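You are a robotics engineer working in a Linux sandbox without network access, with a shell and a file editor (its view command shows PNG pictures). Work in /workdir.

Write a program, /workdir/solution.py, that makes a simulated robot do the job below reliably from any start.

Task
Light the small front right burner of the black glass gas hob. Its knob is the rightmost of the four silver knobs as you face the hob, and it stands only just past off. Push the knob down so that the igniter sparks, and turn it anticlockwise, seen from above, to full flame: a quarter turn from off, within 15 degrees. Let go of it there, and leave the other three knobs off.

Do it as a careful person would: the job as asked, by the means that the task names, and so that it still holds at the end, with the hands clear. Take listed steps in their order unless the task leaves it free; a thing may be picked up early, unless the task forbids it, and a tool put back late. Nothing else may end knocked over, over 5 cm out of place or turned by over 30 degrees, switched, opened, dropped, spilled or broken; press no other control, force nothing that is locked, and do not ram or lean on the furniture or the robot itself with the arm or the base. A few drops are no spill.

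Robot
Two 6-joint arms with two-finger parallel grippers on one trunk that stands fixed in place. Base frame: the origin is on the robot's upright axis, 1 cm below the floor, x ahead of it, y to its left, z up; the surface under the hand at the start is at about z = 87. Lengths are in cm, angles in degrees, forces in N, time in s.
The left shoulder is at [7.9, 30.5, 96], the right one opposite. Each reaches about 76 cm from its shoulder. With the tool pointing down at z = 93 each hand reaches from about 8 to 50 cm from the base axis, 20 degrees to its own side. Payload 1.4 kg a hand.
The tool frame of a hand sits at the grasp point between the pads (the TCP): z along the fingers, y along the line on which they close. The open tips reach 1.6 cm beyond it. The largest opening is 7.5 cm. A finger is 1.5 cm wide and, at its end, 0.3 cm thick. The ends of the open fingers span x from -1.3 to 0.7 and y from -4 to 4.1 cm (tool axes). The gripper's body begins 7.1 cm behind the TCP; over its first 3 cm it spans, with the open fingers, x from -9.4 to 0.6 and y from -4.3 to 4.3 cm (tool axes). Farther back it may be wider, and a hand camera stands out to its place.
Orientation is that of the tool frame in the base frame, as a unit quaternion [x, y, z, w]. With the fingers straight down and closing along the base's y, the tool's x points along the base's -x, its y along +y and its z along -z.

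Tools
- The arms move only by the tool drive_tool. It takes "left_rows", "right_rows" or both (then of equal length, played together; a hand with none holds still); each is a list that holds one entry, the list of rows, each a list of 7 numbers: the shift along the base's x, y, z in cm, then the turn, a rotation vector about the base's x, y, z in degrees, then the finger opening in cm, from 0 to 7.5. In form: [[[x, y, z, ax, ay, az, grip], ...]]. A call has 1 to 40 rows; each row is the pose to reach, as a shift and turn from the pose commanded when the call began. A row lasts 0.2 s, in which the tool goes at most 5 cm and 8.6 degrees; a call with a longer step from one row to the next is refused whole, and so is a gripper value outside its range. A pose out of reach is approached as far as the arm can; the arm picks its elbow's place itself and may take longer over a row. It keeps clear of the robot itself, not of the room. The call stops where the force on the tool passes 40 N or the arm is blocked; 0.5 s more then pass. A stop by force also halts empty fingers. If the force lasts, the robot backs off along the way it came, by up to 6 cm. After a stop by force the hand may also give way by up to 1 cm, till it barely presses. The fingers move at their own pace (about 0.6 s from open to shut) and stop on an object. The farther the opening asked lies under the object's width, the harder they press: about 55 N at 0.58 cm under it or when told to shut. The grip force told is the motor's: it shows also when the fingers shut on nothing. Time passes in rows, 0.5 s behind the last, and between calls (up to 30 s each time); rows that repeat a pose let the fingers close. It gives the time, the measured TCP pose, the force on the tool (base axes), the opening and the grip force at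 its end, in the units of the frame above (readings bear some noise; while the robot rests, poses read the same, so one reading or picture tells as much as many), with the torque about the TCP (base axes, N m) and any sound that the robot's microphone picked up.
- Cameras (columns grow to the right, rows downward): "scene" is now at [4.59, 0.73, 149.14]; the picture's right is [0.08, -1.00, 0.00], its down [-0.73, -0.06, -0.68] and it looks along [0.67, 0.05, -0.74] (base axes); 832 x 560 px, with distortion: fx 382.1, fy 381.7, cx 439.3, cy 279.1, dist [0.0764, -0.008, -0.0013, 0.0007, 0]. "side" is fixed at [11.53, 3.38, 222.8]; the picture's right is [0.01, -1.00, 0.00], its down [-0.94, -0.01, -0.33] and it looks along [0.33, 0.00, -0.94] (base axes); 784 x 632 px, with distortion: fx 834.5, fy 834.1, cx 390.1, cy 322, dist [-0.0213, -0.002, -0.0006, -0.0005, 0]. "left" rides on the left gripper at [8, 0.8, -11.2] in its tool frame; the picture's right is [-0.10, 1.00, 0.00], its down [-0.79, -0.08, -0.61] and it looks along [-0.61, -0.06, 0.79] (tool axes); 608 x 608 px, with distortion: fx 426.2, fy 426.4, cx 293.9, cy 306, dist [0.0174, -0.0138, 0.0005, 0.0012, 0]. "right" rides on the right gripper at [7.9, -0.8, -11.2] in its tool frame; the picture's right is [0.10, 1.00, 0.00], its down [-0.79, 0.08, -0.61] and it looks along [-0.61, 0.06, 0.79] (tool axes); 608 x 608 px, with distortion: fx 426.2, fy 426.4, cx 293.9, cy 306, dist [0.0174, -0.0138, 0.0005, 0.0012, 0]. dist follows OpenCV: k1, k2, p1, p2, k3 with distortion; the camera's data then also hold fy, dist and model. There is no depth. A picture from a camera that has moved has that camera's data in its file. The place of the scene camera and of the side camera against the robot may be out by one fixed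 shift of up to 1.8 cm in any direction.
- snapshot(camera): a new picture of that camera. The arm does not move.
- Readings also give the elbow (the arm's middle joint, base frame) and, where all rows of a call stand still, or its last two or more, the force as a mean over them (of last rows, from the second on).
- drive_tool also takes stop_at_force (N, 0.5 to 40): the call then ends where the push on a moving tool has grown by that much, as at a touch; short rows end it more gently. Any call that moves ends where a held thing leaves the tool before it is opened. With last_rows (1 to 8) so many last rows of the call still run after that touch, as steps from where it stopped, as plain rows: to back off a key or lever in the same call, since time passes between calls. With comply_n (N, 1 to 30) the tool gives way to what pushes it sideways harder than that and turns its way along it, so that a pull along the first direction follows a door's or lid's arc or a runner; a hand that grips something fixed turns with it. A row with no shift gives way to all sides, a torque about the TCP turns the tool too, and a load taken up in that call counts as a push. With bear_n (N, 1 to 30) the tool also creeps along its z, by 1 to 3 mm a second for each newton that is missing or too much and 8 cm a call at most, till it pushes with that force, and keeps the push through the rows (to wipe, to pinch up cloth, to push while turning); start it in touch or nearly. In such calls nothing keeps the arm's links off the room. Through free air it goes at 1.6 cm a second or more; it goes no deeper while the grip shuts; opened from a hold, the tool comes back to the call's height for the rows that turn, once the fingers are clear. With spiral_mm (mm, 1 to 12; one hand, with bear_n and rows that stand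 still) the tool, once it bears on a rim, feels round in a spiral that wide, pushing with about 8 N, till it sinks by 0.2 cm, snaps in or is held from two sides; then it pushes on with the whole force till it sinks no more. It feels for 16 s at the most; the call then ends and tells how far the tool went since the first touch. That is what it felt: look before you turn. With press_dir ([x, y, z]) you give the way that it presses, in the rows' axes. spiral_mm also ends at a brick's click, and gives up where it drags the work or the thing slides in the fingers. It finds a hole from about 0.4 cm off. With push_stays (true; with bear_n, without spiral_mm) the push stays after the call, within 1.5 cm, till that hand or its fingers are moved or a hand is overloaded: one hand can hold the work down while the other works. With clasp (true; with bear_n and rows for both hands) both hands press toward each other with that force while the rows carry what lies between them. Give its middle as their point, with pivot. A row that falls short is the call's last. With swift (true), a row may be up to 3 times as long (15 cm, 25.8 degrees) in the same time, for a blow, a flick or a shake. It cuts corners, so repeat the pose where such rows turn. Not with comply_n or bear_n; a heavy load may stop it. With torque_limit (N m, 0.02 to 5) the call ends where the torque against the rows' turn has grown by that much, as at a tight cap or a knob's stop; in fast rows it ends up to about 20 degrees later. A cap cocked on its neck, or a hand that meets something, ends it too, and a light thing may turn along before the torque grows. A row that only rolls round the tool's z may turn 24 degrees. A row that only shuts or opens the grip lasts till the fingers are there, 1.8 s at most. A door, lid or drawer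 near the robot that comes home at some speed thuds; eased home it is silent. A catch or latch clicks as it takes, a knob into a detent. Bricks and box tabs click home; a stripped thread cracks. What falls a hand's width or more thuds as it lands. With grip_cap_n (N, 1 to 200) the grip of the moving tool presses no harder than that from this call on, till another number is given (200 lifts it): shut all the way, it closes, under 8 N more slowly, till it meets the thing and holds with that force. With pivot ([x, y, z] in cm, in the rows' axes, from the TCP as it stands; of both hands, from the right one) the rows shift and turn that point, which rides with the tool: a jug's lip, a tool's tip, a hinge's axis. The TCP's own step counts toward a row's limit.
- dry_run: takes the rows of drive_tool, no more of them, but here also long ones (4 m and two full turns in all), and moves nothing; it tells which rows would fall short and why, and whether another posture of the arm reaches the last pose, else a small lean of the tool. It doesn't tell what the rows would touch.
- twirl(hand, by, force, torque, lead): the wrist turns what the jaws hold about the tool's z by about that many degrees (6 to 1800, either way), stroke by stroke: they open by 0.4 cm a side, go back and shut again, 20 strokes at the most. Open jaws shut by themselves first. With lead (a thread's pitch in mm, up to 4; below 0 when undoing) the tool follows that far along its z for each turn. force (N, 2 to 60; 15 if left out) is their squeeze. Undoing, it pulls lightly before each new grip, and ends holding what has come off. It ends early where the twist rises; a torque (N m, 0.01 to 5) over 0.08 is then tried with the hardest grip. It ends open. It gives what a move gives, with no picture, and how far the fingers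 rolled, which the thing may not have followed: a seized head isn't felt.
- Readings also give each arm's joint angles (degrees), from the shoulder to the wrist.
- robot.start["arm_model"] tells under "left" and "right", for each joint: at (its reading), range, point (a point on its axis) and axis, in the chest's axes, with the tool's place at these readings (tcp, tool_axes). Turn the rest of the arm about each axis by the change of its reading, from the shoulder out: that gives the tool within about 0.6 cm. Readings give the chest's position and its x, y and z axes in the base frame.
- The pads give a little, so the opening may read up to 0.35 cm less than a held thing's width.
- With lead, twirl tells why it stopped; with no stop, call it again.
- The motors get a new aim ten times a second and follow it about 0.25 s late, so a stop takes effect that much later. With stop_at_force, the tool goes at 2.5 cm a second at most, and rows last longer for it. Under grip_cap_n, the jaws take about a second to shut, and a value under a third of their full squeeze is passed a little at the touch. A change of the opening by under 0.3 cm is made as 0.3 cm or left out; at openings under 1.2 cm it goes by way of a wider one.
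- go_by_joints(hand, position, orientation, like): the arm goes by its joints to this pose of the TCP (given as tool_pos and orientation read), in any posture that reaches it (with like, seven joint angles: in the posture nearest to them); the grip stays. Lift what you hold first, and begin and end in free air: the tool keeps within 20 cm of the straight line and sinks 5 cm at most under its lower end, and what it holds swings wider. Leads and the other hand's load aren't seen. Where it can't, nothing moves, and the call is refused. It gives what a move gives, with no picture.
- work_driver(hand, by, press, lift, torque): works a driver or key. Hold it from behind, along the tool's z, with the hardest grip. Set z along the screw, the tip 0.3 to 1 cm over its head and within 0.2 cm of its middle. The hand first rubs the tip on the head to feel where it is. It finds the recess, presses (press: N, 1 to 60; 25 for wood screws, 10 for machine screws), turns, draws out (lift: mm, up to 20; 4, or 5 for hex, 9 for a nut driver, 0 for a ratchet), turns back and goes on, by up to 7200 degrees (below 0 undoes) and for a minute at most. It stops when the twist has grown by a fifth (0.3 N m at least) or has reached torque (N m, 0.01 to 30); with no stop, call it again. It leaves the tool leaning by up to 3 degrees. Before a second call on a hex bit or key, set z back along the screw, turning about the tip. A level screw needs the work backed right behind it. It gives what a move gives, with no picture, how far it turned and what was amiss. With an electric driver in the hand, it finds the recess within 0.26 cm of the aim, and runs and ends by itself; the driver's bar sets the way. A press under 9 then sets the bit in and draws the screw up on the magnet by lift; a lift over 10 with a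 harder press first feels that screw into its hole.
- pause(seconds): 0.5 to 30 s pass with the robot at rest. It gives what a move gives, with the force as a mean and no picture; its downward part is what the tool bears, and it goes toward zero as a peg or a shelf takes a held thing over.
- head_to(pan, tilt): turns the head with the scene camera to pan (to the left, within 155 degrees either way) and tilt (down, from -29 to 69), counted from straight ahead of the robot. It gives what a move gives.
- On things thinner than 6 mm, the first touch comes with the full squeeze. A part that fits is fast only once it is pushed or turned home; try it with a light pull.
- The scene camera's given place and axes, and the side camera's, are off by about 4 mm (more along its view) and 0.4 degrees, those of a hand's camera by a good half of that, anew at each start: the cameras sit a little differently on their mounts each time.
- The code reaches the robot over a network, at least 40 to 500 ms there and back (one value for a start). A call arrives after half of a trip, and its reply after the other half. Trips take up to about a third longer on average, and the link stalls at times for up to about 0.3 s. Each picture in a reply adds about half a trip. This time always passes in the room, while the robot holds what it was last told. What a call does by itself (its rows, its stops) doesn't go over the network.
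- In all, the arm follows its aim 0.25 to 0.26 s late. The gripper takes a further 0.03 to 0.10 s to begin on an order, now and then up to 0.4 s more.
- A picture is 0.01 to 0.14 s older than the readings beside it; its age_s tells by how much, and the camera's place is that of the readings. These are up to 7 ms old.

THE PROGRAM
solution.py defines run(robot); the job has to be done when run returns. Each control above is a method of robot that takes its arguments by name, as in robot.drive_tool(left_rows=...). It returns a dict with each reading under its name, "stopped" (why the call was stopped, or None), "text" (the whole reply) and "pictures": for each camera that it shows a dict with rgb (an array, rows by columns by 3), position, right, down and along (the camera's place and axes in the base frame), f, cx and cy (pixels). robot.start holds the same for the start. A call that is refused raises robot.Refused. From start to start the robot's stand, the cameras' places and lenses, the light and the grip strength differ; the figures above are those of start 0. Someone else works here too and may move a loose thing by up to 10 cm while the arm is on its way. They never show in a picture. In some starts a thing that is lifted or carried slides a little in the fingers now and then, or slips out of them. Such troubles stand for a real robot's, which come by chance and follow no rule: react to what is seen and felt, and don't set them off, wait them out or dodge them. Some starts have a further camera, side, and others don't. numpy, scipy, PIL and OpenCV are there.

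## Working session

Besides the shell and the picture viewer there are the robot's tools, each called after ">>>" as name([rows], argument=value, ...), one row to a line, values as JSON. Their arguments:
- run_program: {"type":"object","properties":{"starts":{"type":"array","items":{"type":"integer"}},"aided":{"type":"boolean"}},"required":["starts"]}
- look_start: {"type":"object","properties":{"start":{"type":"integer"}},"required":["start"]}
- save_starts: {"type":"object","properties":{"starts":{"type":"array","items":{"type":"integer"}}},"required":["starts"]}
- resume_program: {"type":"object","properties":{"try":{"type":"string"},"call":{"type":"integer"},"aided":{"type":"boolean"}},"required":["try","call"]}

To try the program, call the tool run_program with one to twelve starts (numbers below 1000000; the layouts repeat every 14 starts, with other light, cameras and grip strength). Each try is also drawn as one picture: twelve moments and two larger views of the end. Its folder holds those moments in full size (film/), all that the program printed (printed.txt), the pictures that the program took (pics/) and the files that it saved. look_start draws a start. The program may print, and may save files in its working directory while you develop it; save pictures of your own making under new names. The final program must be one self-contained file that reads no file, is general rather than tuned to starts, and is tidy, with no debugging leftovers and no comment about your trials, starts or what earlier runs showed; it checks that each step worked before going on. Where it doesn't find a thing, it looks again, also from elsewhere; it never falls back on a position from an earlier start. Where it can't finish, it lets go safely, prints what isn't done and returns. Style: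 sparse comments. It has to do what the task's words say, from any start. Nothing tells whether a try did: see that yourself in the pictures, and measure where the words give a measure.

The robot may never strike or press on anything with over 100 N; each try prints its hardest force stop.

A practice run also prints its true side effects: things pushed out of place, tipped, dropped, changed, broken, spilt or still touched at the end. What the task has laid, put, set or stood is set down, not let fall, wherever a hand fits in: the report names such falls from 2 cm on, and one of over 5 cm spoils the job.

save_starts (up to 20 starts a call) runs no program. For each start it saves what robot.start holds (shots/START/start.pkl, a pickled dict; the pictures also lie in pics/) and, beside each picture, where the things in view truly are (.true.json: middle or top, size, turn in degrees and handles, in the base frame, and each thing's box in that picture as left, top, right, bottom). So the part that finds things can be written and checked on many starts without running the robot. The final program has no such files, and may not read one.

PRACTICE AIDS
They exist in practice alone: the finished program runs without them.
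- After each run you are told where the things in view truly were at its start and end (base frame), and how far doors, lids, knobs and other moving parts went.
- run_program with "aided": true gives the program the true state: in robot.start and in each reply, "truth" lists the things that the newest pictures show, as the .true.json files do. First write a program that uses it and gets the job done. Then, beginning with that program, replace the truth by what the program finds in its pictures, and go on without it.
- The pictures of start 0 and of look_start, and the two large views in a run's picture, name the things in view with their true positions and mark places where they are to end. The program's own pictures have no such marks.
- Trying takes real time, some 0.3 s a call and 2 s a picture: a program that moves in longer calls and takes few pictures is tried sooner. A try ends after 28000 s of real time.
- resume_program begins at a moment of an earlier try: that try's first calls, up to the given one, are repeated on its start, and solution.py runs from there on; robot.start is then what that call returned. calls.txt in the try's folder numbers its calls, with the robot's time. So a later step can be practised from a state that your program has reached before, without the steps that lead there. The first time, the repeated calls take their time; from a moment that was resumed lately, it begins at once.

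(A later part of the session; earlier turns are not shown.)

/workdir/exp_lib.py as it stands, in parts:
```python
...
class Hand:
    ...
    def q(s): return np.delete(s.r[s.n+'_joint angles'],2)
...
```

View /workdir/m.png

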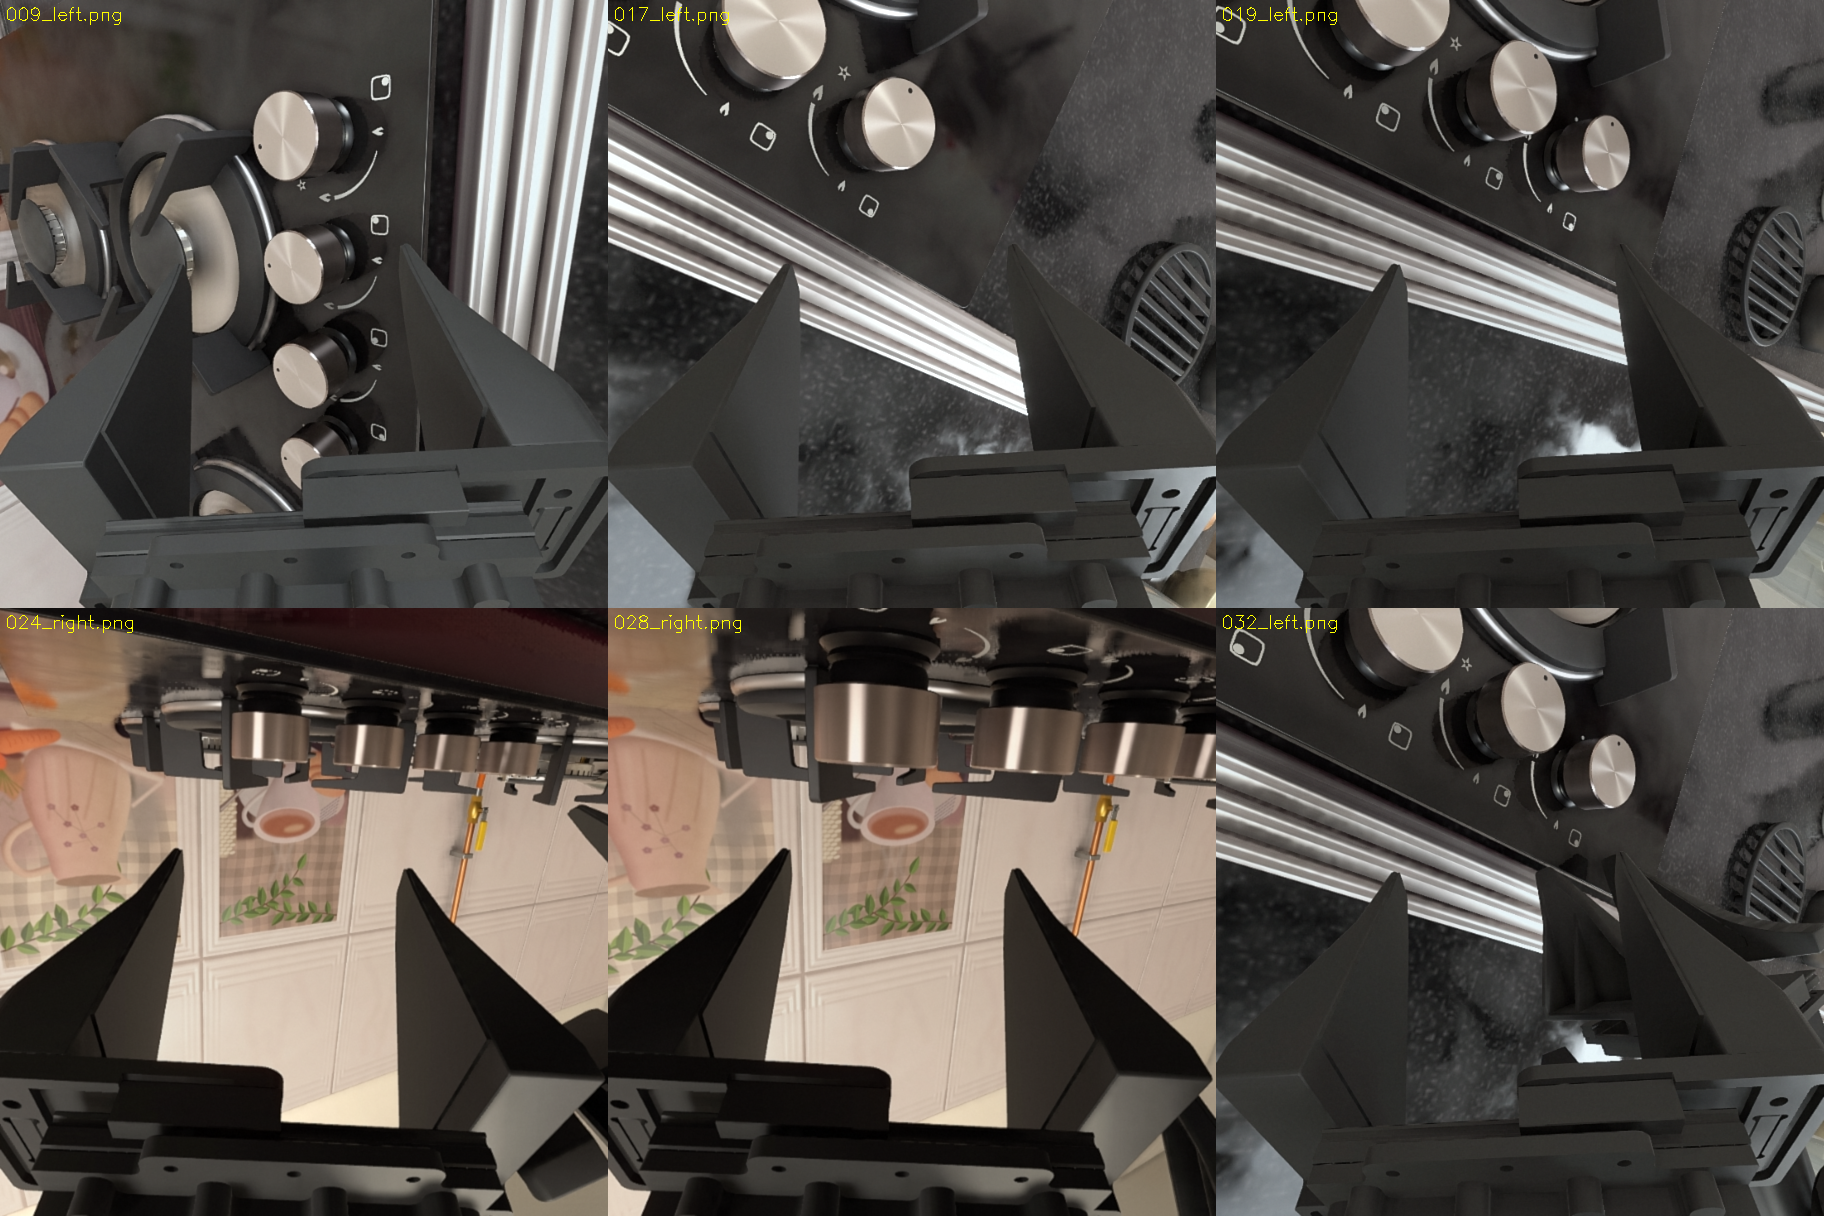

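```bash
cd /workdir; python3 -c "
import cv2,numpy as np
d='runs/003_start0/pics/'
def c(f,x,y,w,h,s): return cv2.resize(cv2.imread(d+f)[y:y+h,x:x+w],None,fx=s,fy=s,interpolation=cv2.INTER_CUBIC)
a=c('028_right.png',160,0,448,300,4)
b=np.hstack([c('009_left.png',200,70,224,170,4),c('033_right.png',180,180,224,170,4)])
cv2.imwrite('m.png',np.vstack([a,b]))"; cat runs/003_start0/pics/028_right.json
```

```text
{"position": [57.54, -2.4, 95.47], "right": [-0.4933, 0.8651, -0.0905], "down": [-0.3312, -0.0906, 0.9392], "along": [0.8044, 0.4933, 0.3312], "f": 426.2, "cx": 293.9, "cy": 306.0, "fy": 426.4, "dist": [0.0174, -0.0138, 0.0005, 0.0012, 0], "model": "radial", "age_s": 0.046}
```

View /workdir/m.png

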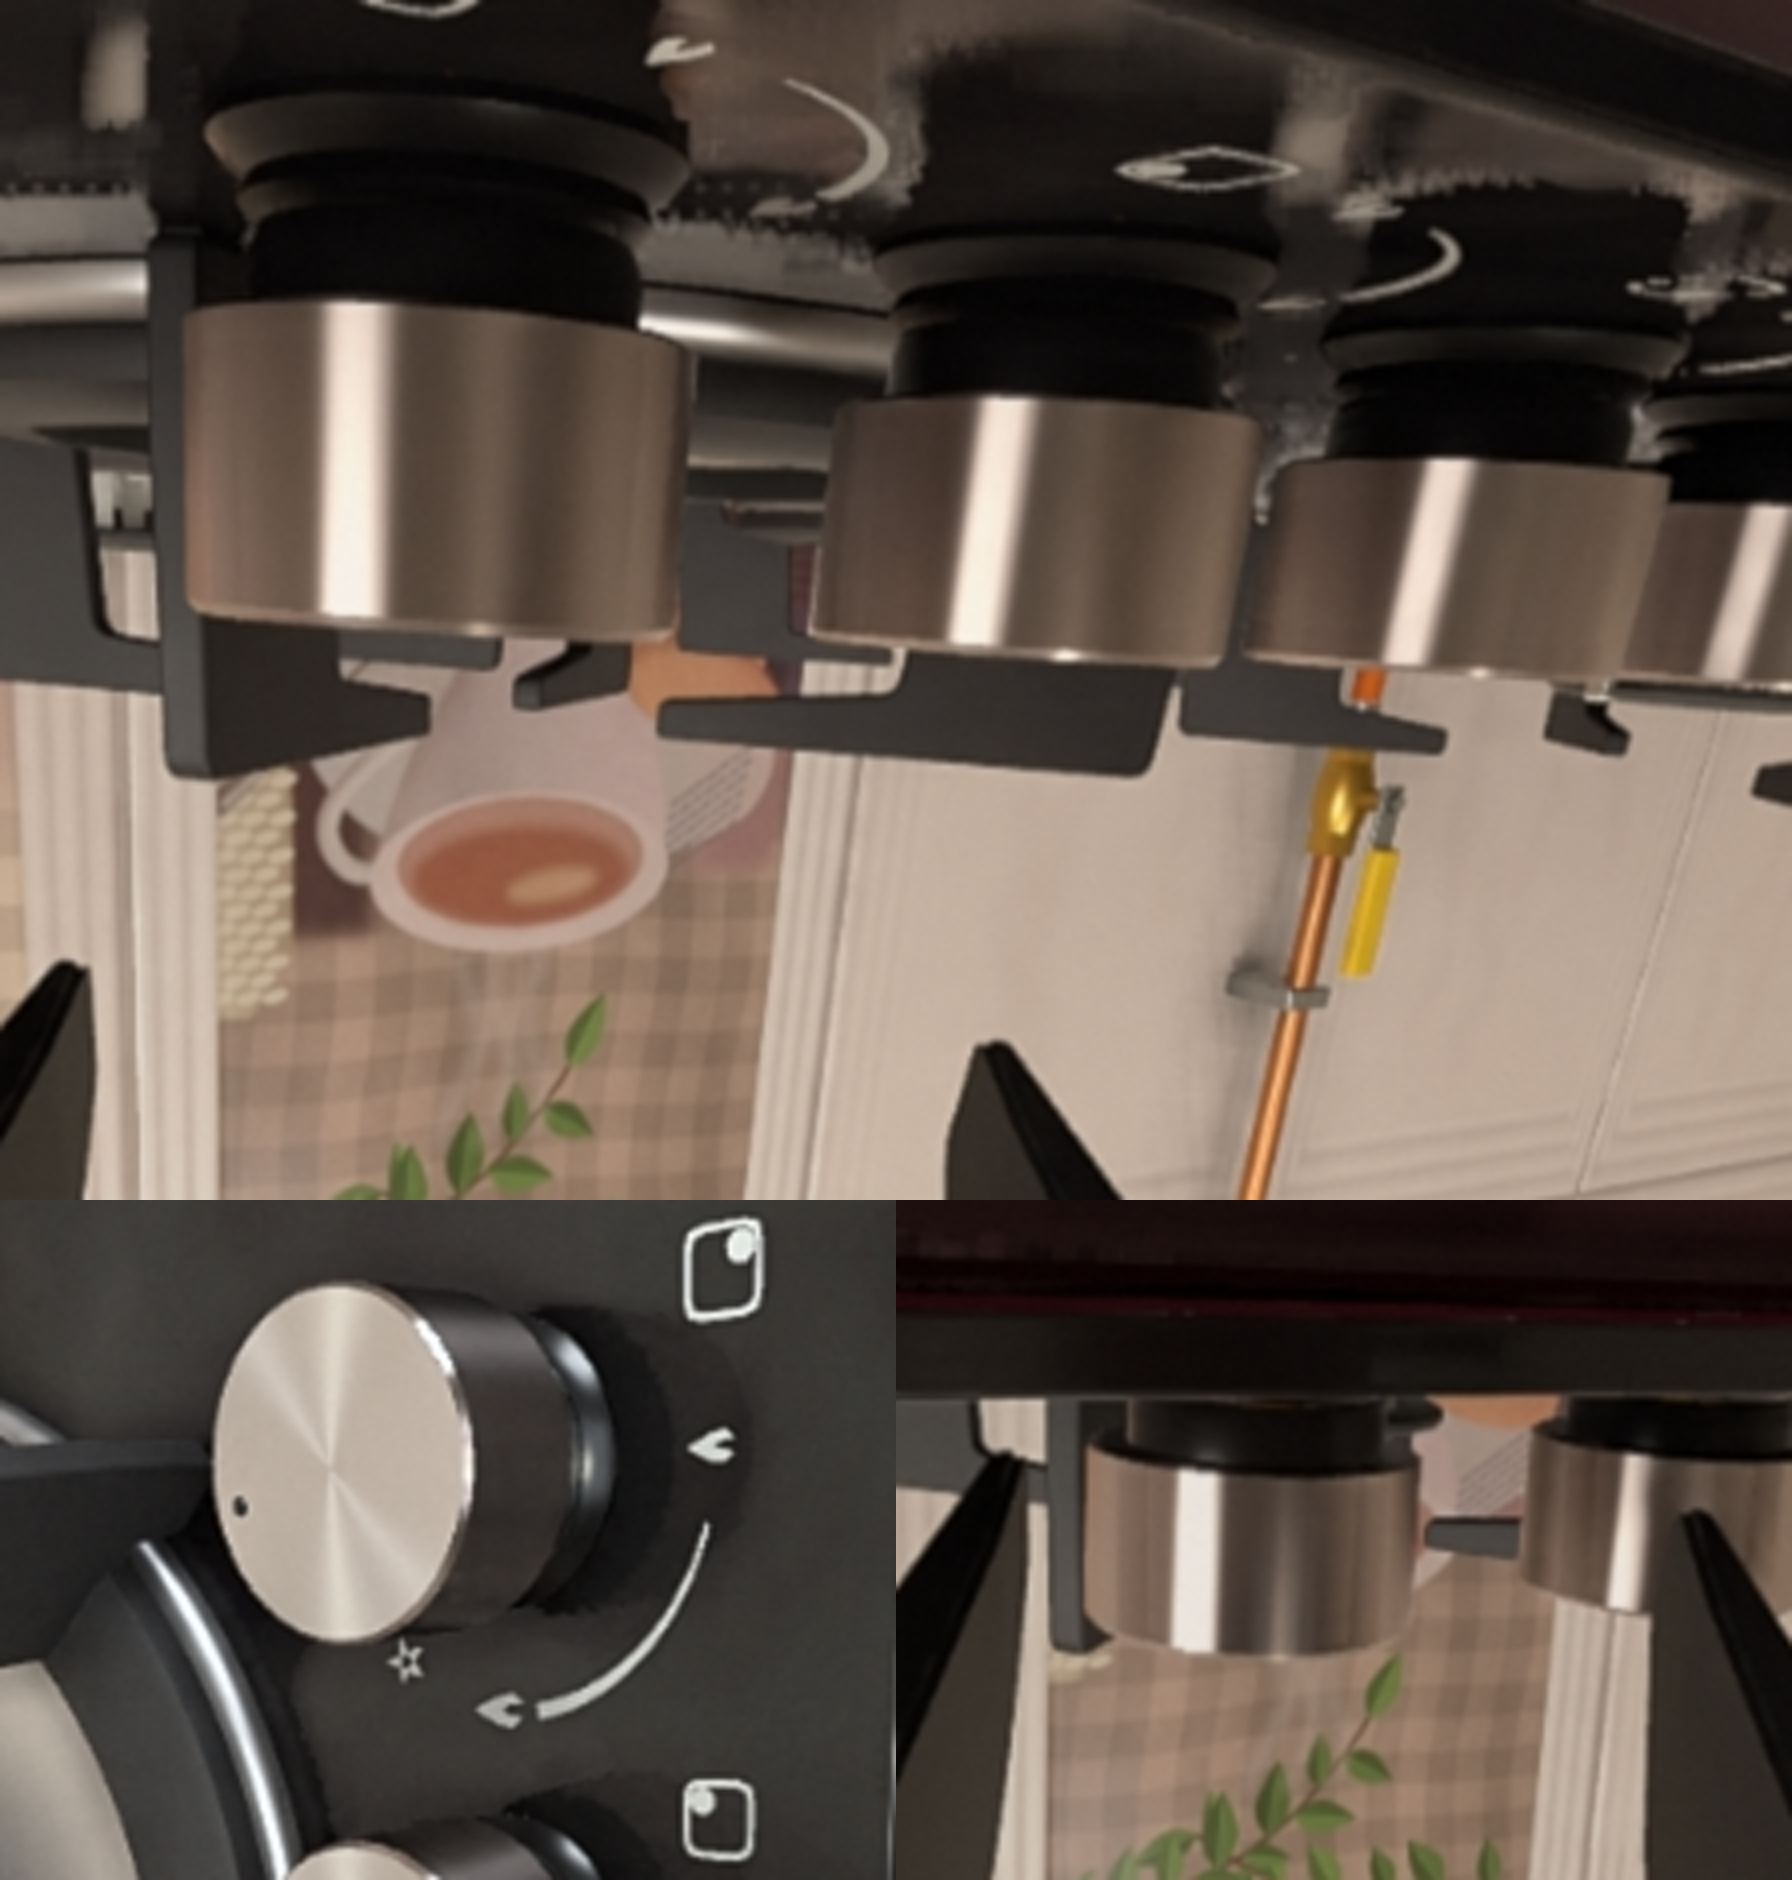

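```bash
cd /workdir; cat > fit0.py <<'E'
import numpy as np, cv2, json, sys
from scipy.spatial.transform import Rotation as Rot
from scipy.optimize import least_squares, minimize
from scipy.ndimage import map_coordinates
def load(f):
    p=json.load(open(f+'.json')); p['rgb']=cv2.imread(f+'.png')[...,::-1].copy(); return p
def proj(p,X):
    x,y=X[...,0]/X[...,2],X[...,1]/X[...,2]; k1,k2,p1,p2,k3=p['dist']; r=x*x+y*y; s=1+r*(k1+r*(k2+r*k3))
    return np.stack([p['f']*(x*s+2*p1*x*y+p2*(r+2*x*x))+p['cx'],p['fy']*(y*s+p1*(r+2*y*y)+2*p2*x*y)+p['cy']],-1)
def model(c,n):
    out=[]
    for i in range(n):
        d=c-[0,6.09*i,0]; az=np.arctan2(d[1],d[0]); h=np.arccos(2/np.hypot(*d[:2]))
        top=np.linspace(-np.pi,np.pi,48,endpoint=False) if c[2]>3 else np.linspace(-h,h,24)*.85
        for a in top+az: out.append((i,a,0,0))
        if c[2]<3:
          for a in np.linspace(-h,h,24)*.85+az: out.append((i,a,1,0))
          for a in (az-h,az+h):
            for z in np.linspace(.15,.9,12): out.append((i,a,z,1))
    return np.array(out)
def pts(m,R,H,e=0):
    a=m[:,1]+e*(m[:,3]==0); z=m[:,2]+e*(m[:,3]==1)
    return np.c_[R*np.cos(a),6.09*m[:,0]+R*np.sin(a),-H*z]
def fit(f,K,yaw,n,uv0=None):
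    p=load(f); M=np.array([p['right'],p['down'],p['along']]); C=np.array(p['position'])
    Rh=Rot.from_euler('z',yaw,degrees=True).as_matrix()
    im=cv2.GaussianBlur(np.sqrt(p['rgb'].astype(np.float32)),(0,0),.8)
    def cam(x): return M@Rot.from_rotvec(x[3:6],degrees=True).as_matrix().T, C+x[:3]
    def P(x,m,e=0):
        Mx,Cx=cam(x); return proj(p,(pts(m,x[6],x[7],e)@Rh.T+K-Cx)@Mx.T)
    x=np.r_[np.zeros(6),2,2.2]
    m=model(Rh.T@(C-K),n); uv=P(x,m); t=P(x,m,.01)-uv; t/=np.linalg.norm(t,axis=1)[:,None]; N=t[:,::-1]*[1,-1]
    g=cv2.GaussianBlur(im.mean(2),(0,0),1.5); gy,gx=np.gradient(g); best=(0,)
    for du in range(-50,51,2):
      for dv in range(-50,51,2):
        u=np.clip(uv+[du,dv],0,607).round().astype(int); s=np.sqrt(np.abs(gx[u[:,1],u[:,0]]*N[:,0]+gy[u[:,1],u[:,0]]*N[:,1])).sum()
        if s>best[0]: best=(s,du,dv)
    sig=np.r_[[1]*3,[4]*3,.2,.2]; x0=x.copy()
    x=least_squares(lambda x:np.r_[(P(x,m)-uv-best[1:]).ravel()/10,(x-x0)/sig],x).x
    for w in (8,6,4,3,2,2):
        m=model(Rh.T@(cam(x)[1]-K),n); uv=P(x,m); t=P(x,m,.01)-uv; t/=np.linalg.norm(t,axis=1)[:,None]; N=t[:,::-1]*[1,-1]
        s=np.arange(-w,w+.01,.1); q=uv[:,None]+N[:,None]*s[:,None]
        pr=np.stack([map_coordinates(im[...,c],[q[...,1],q[...,0]],order=3,mode='nearest') for c in range(3)],-1)
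        gr=np.linalg.norm(np.gradient(pr,axis=1),axis=2); j=gr.argmax(1); ok=(j>0)&(j<len(s)-1); tg=q[np.arange(len(q)),j]
        r=least_squares(lambda x:np.r_[((P(x,m)-tg)*N).sum(1)[ok]/.4,(x-x0)/sig],x,loss='cauchy'); x=r.x
    print(f,best[1:],'dC',x[:3].round(2),'rot',x[3:6].round(2),'R,H',x[6:].round(3),'inl',(np.abs(r.fun[:-8])<2).sum()/len(m))
    o=cv2.resize(p['rgb'],None,fx=2,fy=2)
    for u in P(x,m): cv2.circle(o,tuple((u*2+.5).round().astype(int).tolist()),1,(0,255,0),-1)
    return o[:700,200:1100]
if __name__=='__main__':
    d='runs/003_start0/pics/'; K=np.array([69.7,4.6,96.1])
    o=[fit(d+f,K,1.6,n) for f,n in (('009_left',3),('024_right',4),('028_right',3),('033_right',2))]
    cv2.imwrite('m.png',np.vstack([np.hstack(o[:2]),np.hstack(o[2:])])[...,::-1])
E
python3 fit0.py
```

```text
runs/003_start0/pics/009_left (-12, 0) dC [ 0.58  0.14 -0.3 ] rot [ 1.37  3.11 -1.38] R,H [1.891 2.2  ] inl 0.8958333333333334
runs/003_start0/pics/024_right (16, -20) dC [-4.41  0.48 -0.53] rot [ 1.71 -3.   -6.86] R,H [2.123 2.319] inl 0.5486111111111112
runs/003_start0/pics/028_right (12, -20) dC [0.21 0.21 0.11] rot [ 2.59 -0.67 -1.01] R,H [1.866 1.971] inl 0.5462962962962963
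runs/003_start0/pics/033_right (-30, -14) dC [ 3.1  -1.31  0.84] rot [ 0.16 -1.22 12.11] R,H [1.973 1.693] inl 0.6458333333333334
```

View /workdir/m.png

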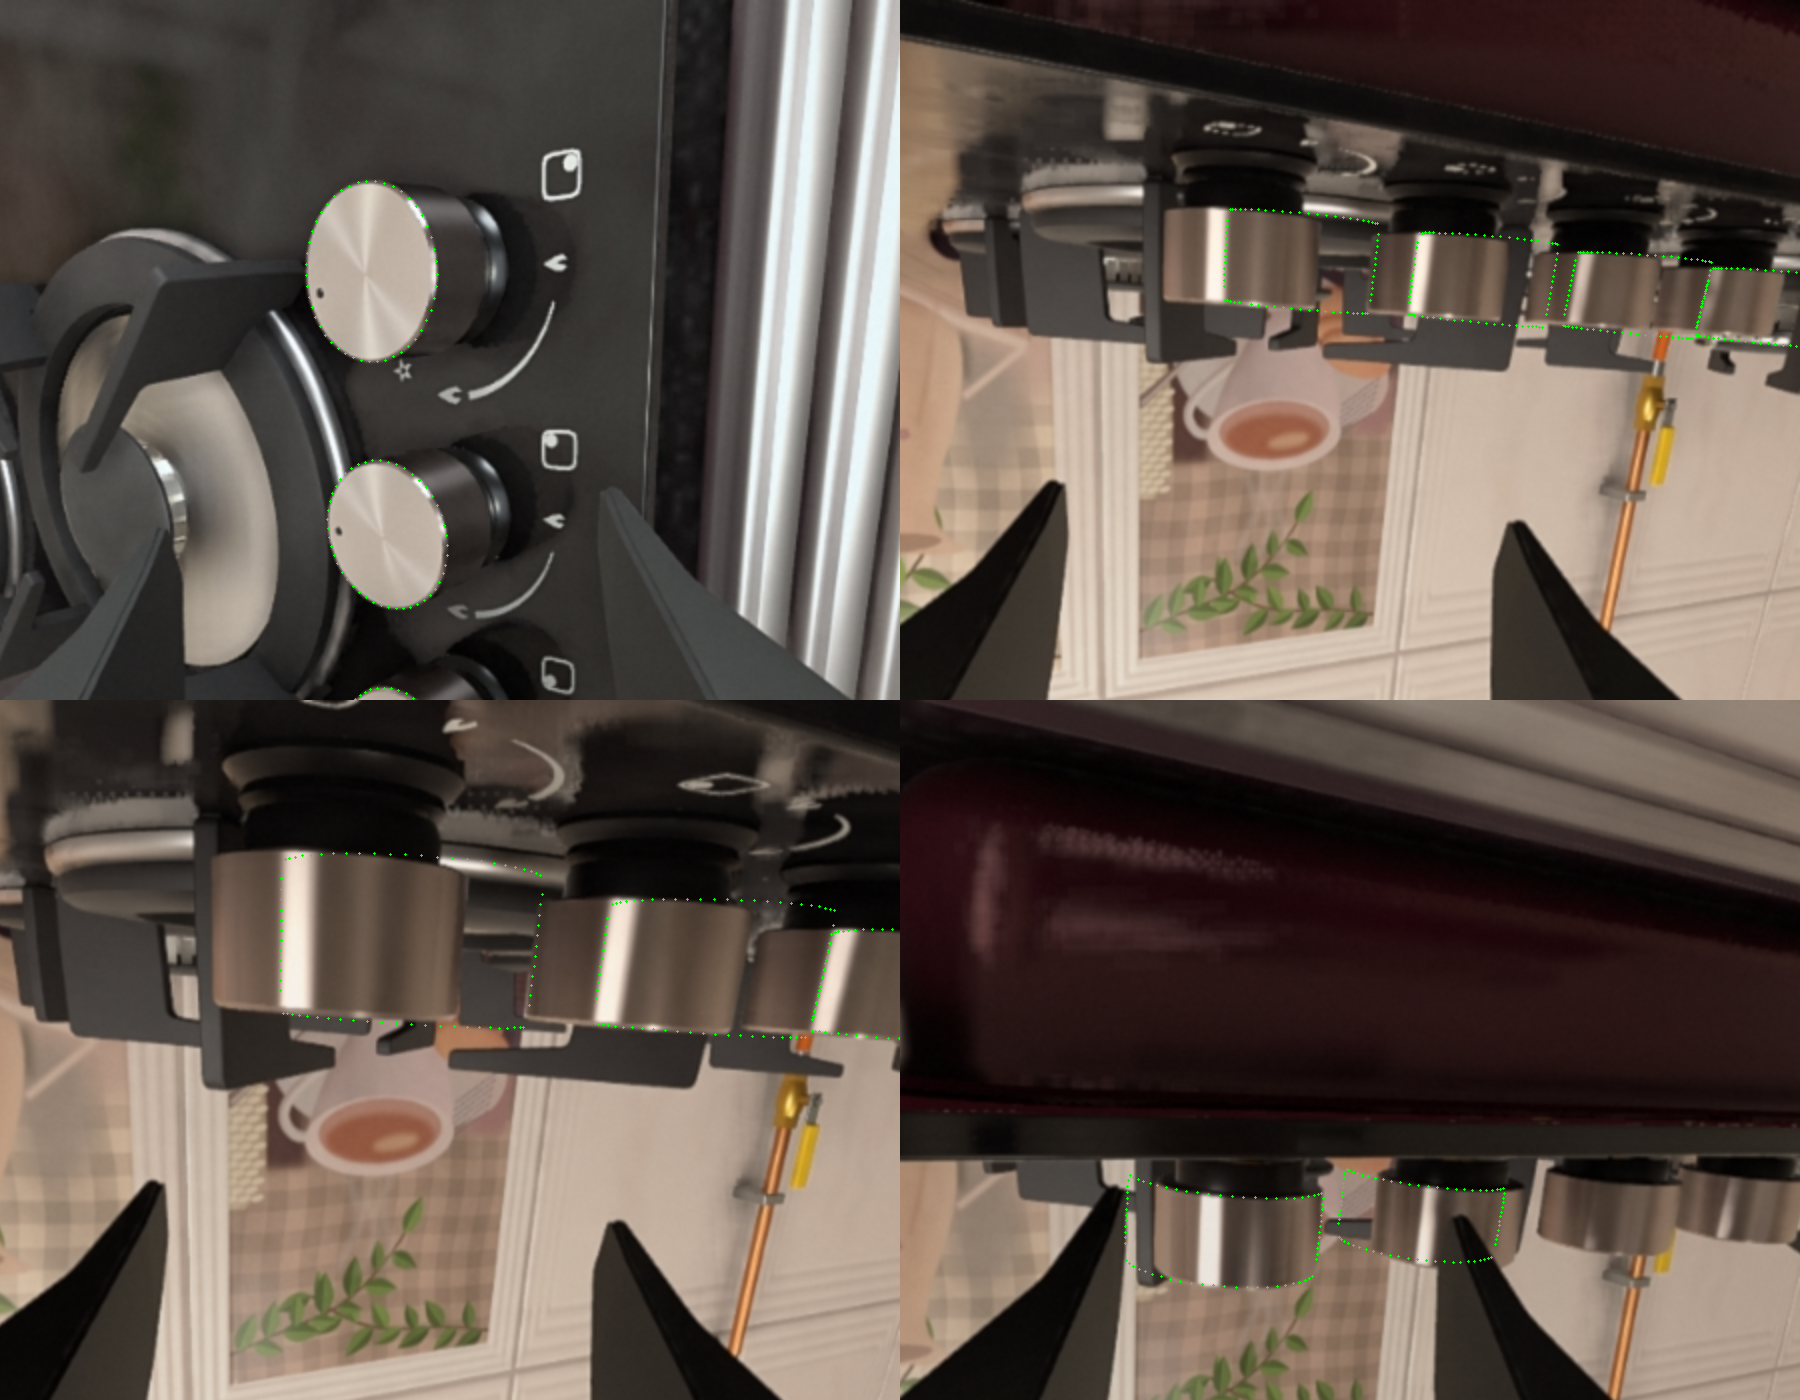

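```bash
cd /workdir; cat > vis.py <<'E'
import cv2
import numpy as np
from scipy.ndimage import map_coordinates
from scipy.optimize import least_squares
from scipy.spatial.transform import Rotation as Rot

SPACING, RADIUS, BAND, STEM = 6.09, 1.9, 2.05, 1.45
UP = np.array([0.0, 0.0, 1.0])


def turn(degrees):
    return Rot.from_rotvec(degrees, degrees=True).as_matrix()


def unit(v):
    return v / (np.linalg.norm(v, axis=-1, keepdims=True) + 1e-12)


def blur(image, sigma):
    return cv2.GaussianBlur(image, (0, 0), sigma)


def sample(image, uv):
    return map_coordinates(image, [uv[..., 1], uv[..., 0]], order=1, mode="nearest")


class View:
    def __init__(self, picture, place=None, axes=None):
        self.picture = picture
        self.rgb = np.asarray(picture["rgb"])
        self.place = np.array(picture["position"], float) if place is None else place
        self.axes = np.array([picture[k] for k in ("right", "down", "along")], float) if axes is None else axes

    def moved(self, error, about):
        rot = turn(error[3:6])
        return View(self.picture, about + error[:3] + rot @ (self.place - about), self.axes @ rot.T)

    def project(self, points):
        p = self.picture
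        local = (points - self.place) @ self.axes.T
        depth = np.maximum(local[..., 2], 1e-3)
        x, y = np.clip(local[..., 0] / depth, -1.7, 1.7), np.clip(local[..., 1] / depth, -1.7, 1.7)
        k1, k2, p1, p2, k3 = p.get("dist", np.zeros(5))
        r = x * x + y * y
        s = 1 + r * (k1 + r * (k2 + r * k3))
        return np.stack([p["f"] * (x * s + 2 * p1 * x * y + p2 * (r + 2 * x * x)) + p["cx"],
                         p.get("fy", p["f"]) * (y * s + p1 * (r + 2 * y * y) + 2 * p2 * x * y) + p["cy"]], -1)

    def shows(self, uv, margin=3):
        h, w = self.rgb.shape[:2]
        return (uv >= margin).all(-1) & (uv < [w - margin, h - margin]).all(-1)


class Row:
    def __init__(self, top, yaw):
        self.top, self.yaw = np.array(top, float), yaw
        self.axes = turn(UP * yaw)
        self.tops = self.top + np.outer(np.arange(4) * SPACING, self.axes[:, 1])


LOWER, UPPER, SIDE, FACE, DARK = range(5)


def side_outline(view, row):
    """Points, tangents, kinds and knob numbers of what a camera beside the knobs sees of them."""
    parts = []
    for i, top in enumerate(row.tops):
        d = view.place - top
        facing, half = np.arctan2(d[1], d[0]), np.arccos(RADIUS / np.hypot(d[0], d[1]))
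        across = np.arcsin(np.linspace(-0.93, 0.93, 16) * np.sin(half))
        marks = [(RADIUS, a, BAND, LOWER) for a in across]
        marks += [(RADIUS - 0.05, a, 0.02, UPPER) for a in across]
        marks += [(RADIUS, a, z, SIDE) for a in (-half, half) for z in np.linspace(0.3, BAND - 0.2, 7)]
        marks += [(RADIUS, a, z, FACE) for a in across[[0, 1, 3, 6, 9, 12, 14, 15]] for z in np.linspace(0.45, BAND - 0.35, 4)]
        marks += [(STEM, a, BAND + 0.3, DARK) for a in across[[0, 2, 4, 6, 9, 11, 13, 15]]]
        r, a, z, kind = np.array(marks).T
        radial = np.c_[np.cos(a + facing), np.sin(a + facing), 0 * a]
        points = top + r[:, None] * radial - np.outer(z, UP)
        tangents = np.where((kind == SIDE)[:, None], UP, np.cross(UP, radial))
        seen = np.ones(len(points), bool)
        rays = unit((points - view.place)[:, :2])
        for other in (row.tops - view.place)[:, :2]:
            if np.hypot(*other) < np.hypot(d[0], d[1]) - 0.01:
                seen &= np.abs(rays @ [other[1], -other[0]]) > RADIUS + 0.05
        parts.append(np.c_[points, tangents, kind, np.full(len(a), i)][seen])
    parts = np.vstack(parts)
    return parts[:, :3], parts[:, 3:6], parts[:, 6].astype(int), parts[:, 7].astype(int)


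def side_maps(view, row):
    """For each kind of outline point, how well each pixel suits it."""
    tone = blur(np.log(view.rgb.astype(np.float32) + 25), 1.0)
    gy, gx = np.gradient(tone, axis=(0, 1))
    p, up = view.picture, view.axes[:, 2]
    v, u = np.indices(tone.shape[:2])
    rise = unit(np.dstack([up[0] - up[2] * (u - p["cx"]) / p["f"], up[1] - up[2] * (v - p["cy"]) / p["f"]]))
    along = gx * rise[..., :1] + gy * rise[..., 1:]
    a, total = (along ** 2).mean(2), (gx ** 2 + gy ** 2).mean(2) + 1e-9
    strength, level = total / (total + 0.025 ** 2), a / total
    grey = tone.mean(2)
    dark = np.clip((np.percentile(grey, 3) + 0.5 - grey) / 0.4, 0, 1)
    maps = [strength * level ** 2 * (along.sum(2) > 0), strength * level ** 2, 0.7 * strength * (1 - level) ** 6,
            -strength * level, 0.6 * dark]
    return [m.astype(np.float32) for m in maps]


def snap(view, about, error, outline, sigma, reaches):
    """Refine the camera's error by drawing an outline onto the picture's edges."""
    tone = blur(np.sqrt(view.rgb.astype(np.float32) + 10), 0.8)
    for reach in reaches:
        now = view.moved(error, about)
        points, tangents = outline(now)
        uv = now.project(points)
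        normal = unit(now.project(points + 0.01 * tangents) - uv)[:, ::-1] * [1, -1]
        steps = np.arange(-reach, reach + 0.01, 0.2)
        line = uv[:, None] + normal[:, None] * steps[:, None]
        half = 0.7 * normal[:, None]
        edge = np.sqrt(sum((sample(tone[..., c], line + half) - sample(tone[..., c], line - half)) ** 2 for c in range(3)))
        best = edge.argmax(1)
        ok = (best > 0) & (best < len(steps) - 1) & view.shows(uv) & (edge.max(1) > 0.4)
        found = line[np.arange(len(uv)), best]
        error = least_squares(lambda e: np.r_[((view.moved(e, about).project(points[ok]) - found[ok]) * normal[ok]).sum(1) / (0.25 * reach), e / sigma],
                              error, loss="cauchy", max_nfev=12).x
    return error


def match_side(view, row, about, sigma=np.array([1, 1, 1, 3, 3, 3.0]), reach=32):
    maps = side_maps(view, row)
    pad = 2 * reach + 2
    coarse = [np.pad(blur(m, 2.0)[::2, ::2], pad) for m in maps]
    weights = np.array([1.5, 1, 0.7, 0.5])
    sight = unit(row.top - view.place)
    distance = np.linalg.norm(row.top - view.place)
    level = unit(np.cross(UP, sight))
    sideways = np.array([level, np.cross(sight, level)])
    slope = (view.project(row.top - 0.1 * sideways) - view.project(row.top)).T / 0.1
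    guesses = []
    for depth in (-1.2, -0.6, 0, 0.6, 1.2):
        for roll in (-6, -4, -2, 0, 2, 4, 6):
            for yaw, pitch in ((0, 0), (-3, -3), (-3, 3), (3, -3), (3, 3)):
                spin = sight * roll + UP * yaw + level * pitch
                error = np.r_[sight * depth + (turn(spin) - np.eye(3)) @ (about - row.top), spin]
                now = view.moved(error, about)
                points, _, kinds, knobs = side_outline(now, row)
                uv = now.project(points)
                total = np.zeros((2 * reach + 1,) * 2, np.float32)
                ok = view.shows(uv, -2 * reach)
                for (u, v), kind, knob in zip(np.round(uv[ok] / 2).astype(int) + pad, kinds[ok], knobs[ok]):
                    total += np.float32(weights[knob]) * coarse[kind][v - reach:v + reach + 1, u - reach:u + reach + 1]
                v, u = np.unravel_index(total.argmax(), total.shape)
                error[:3] += np.linalg.solve(slope, 2.0 * (np.array([u, v]) - reach)) @ sideways
                guesses.append((total.max() / weights[knobs].sum(), error))

    def outline(now):
        points, tangents, kinds, _ = side_outline(now, row)
        return points[kinds <= SIDE], tangents[kinds <= SIDE]

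    def score(error):
        now = view.moved(error, about)
        points, _, kinds, knobs = side_outline(now, row)
        uv = now.project(points)
        w = weights[knobs] * view.shows(uv)
        return sum(w[kinds == k] @ sample(m, uv[kinds == k]) for k, m in enumerate(maps)) / (w[kinds != FACE].sum() + 10)

    guesses.sort(key=lambda g: -g[0])
    fits = [snap(view, about, e, outline, sigma, (5, 3, 2, 2)) for _, e in guesses[:8]]
    best = max(fits, key=score)
    return best, score(best)
E
cat > t_side.py <<'E'
from vis import *
import json,time,sys
def load(f):
    p=json.load(open(f+'.json')); p['rgb']=cv2.imread(f+'.png')[...,::-1].copy(); return p
def tcp_of(v): return v.place+np.array([0,.5,13.75])@v.axes
def draw(now,row):
    o=cv2.resize(now.rgb,None,fx=2,fy=2); P,_,k,_=side_outline(now,row)
    for u in now.project(P[k<=SIDE]): cv2.circle(o,tuple((u*2+.5).round().astype(int).tolist()),1,(0,255,0),-1)
    return o
if __name__=='__main__':
    row=Row([69.7,4.6,96.1],1.6); O=[]
    for f in ('024','028','033'):
        v=View(load(f'runs/003_start0/pics/{f}_right')); t=time.time(); a=tcp_of(v)
        e,s=match_side(v,row,a); print(f,a.round(2),e.round(2),round(s,3),time.time()-t)
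        O.append(draw(v.moved(e,a),row)[:650,300:1216])
    O.append(O[0]*0)
    cv2.imwrite('m.png',np.vstack([np.hstack(O[:2]),np.hstack(O[2:])])[...,::-1])
E
python3 t_side.py
```

```text
024 [ 60.92   0.47 100.54] [-0.87  0.37  0.57  2.29 -0.63  0.13] 0.602 0.884282112121582
028 [ 68.43   4.34 100.49] [-1.15  0.43  0.51  2.17 -0.62 -2.54] 0.629 0.7929449081420898
033 [64.24  1.95 95.22] [-1.36  0.24  0.21  2.45 -0.79 -1.01] 0.521 0.7981386184692383
```

View /workdir/m.png

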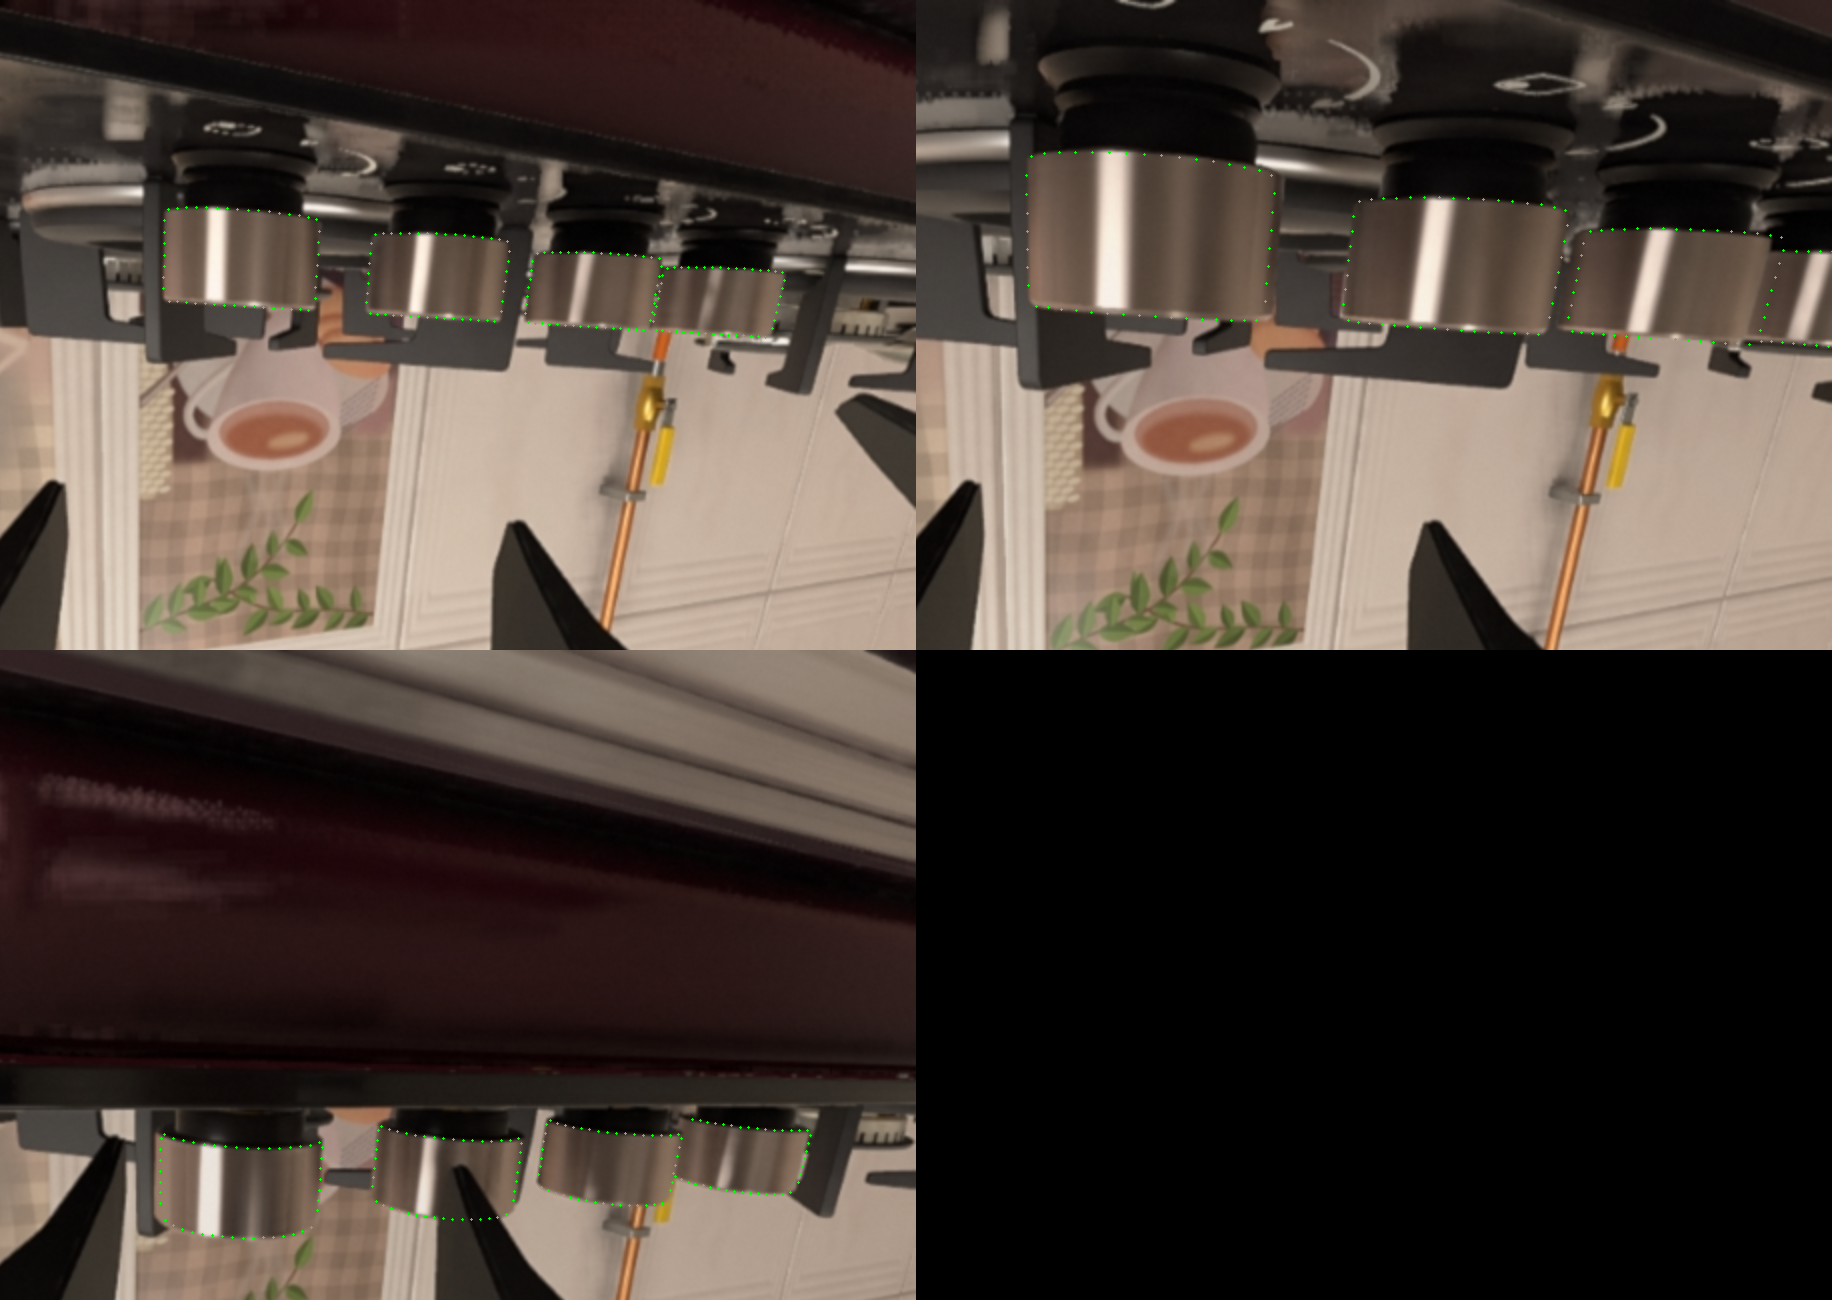

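```bash
cd /workdir; cat > t_dim.py <<'E'
import vis
from t_side import *
row=Row([69.7,4.6,96.1],1.6)
for R,H in ((1.9,2.05),(1.87,2.0),(1.85,2.0),(1.85,1.95),(1.8,1.95),(1.8,1.9)):
    vis.RADIUS,vis.BAND=R,H
    for f in ('024','028','033'):
        v=View(load(f'runs/003_start0/pics/{f}_right')); a=tcp_of(v)
        e,s=match_side(v,row,a); print(R,H,f,e.round(2),round(s,3))
E
python3 t_dim.py
```

```text
1.9 2.05 024 [-0.87  0.37  0.57  2.29 -0.63  0.13] 0.602
1.9 2.05 028 [-1.15  0.43  0.51  2.17 -0.62 -2.54] 0.629
1.9 2.05 033 [-1.36  0.24  0.21  2.45 -0.79 -1.01] 0.521
1.87 2.0 024 [-0.87  0.95  0.54  2.31 -0.94 -1.8 ] 0.599
1.87 2.0 028 [-0.59  0.49  0.52  2.26 -0.47  0.76] 0.625
1.87 2.0 033 [-0.76  0.49  0.4   2.18 -0.53  0.05] 0.537
1.85 2.0 024 [-0.65  0.98  0.57  2.31 -0.74 -1.41] 0.603
1.85 2.0 028 [-0.54  0.53  0.52  2.26 -0.35  0.73] 0.626
1.85 2.0 033 [-0.76  0.54  0.4   2.18 -0.53 -0.11] 0.526
1.85 1.95 024 [ 0.4   0.23  0.51  2.58 -0.94  4.2 ] 0.565
1.85 1.95 028 [-0.23  0.84  0.53  2.34 -0.46  1.35] 0.601
1.85 1.95 033 [-0.36  0.59  0.57  1.97  0.14  0.85] 0.532
1.8 1.95 024 [ 0.24  0.76  0.49  2.49 -1.18  2.07] 0.604
1.8 1.95 028 [-0.27  0.79  0.53  2.27 -0.53  0.57] 0.597
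1.8 1.95 033 [-0.4   0.67  0.56  2.03  0.19  0.4 ] 0.534
1.8 1.9 024 [ 0.44  0.79  0.54  2.53 -0.96  2.37] 0.578
1.8 1.9 028 [-0.01  0.97  0.55  2.45 -1.17  2.2 ] 0.591
1.8 1.9 033 [0.17 0.77 0.75 1.75 0.85 1.7 ] 0.523
```

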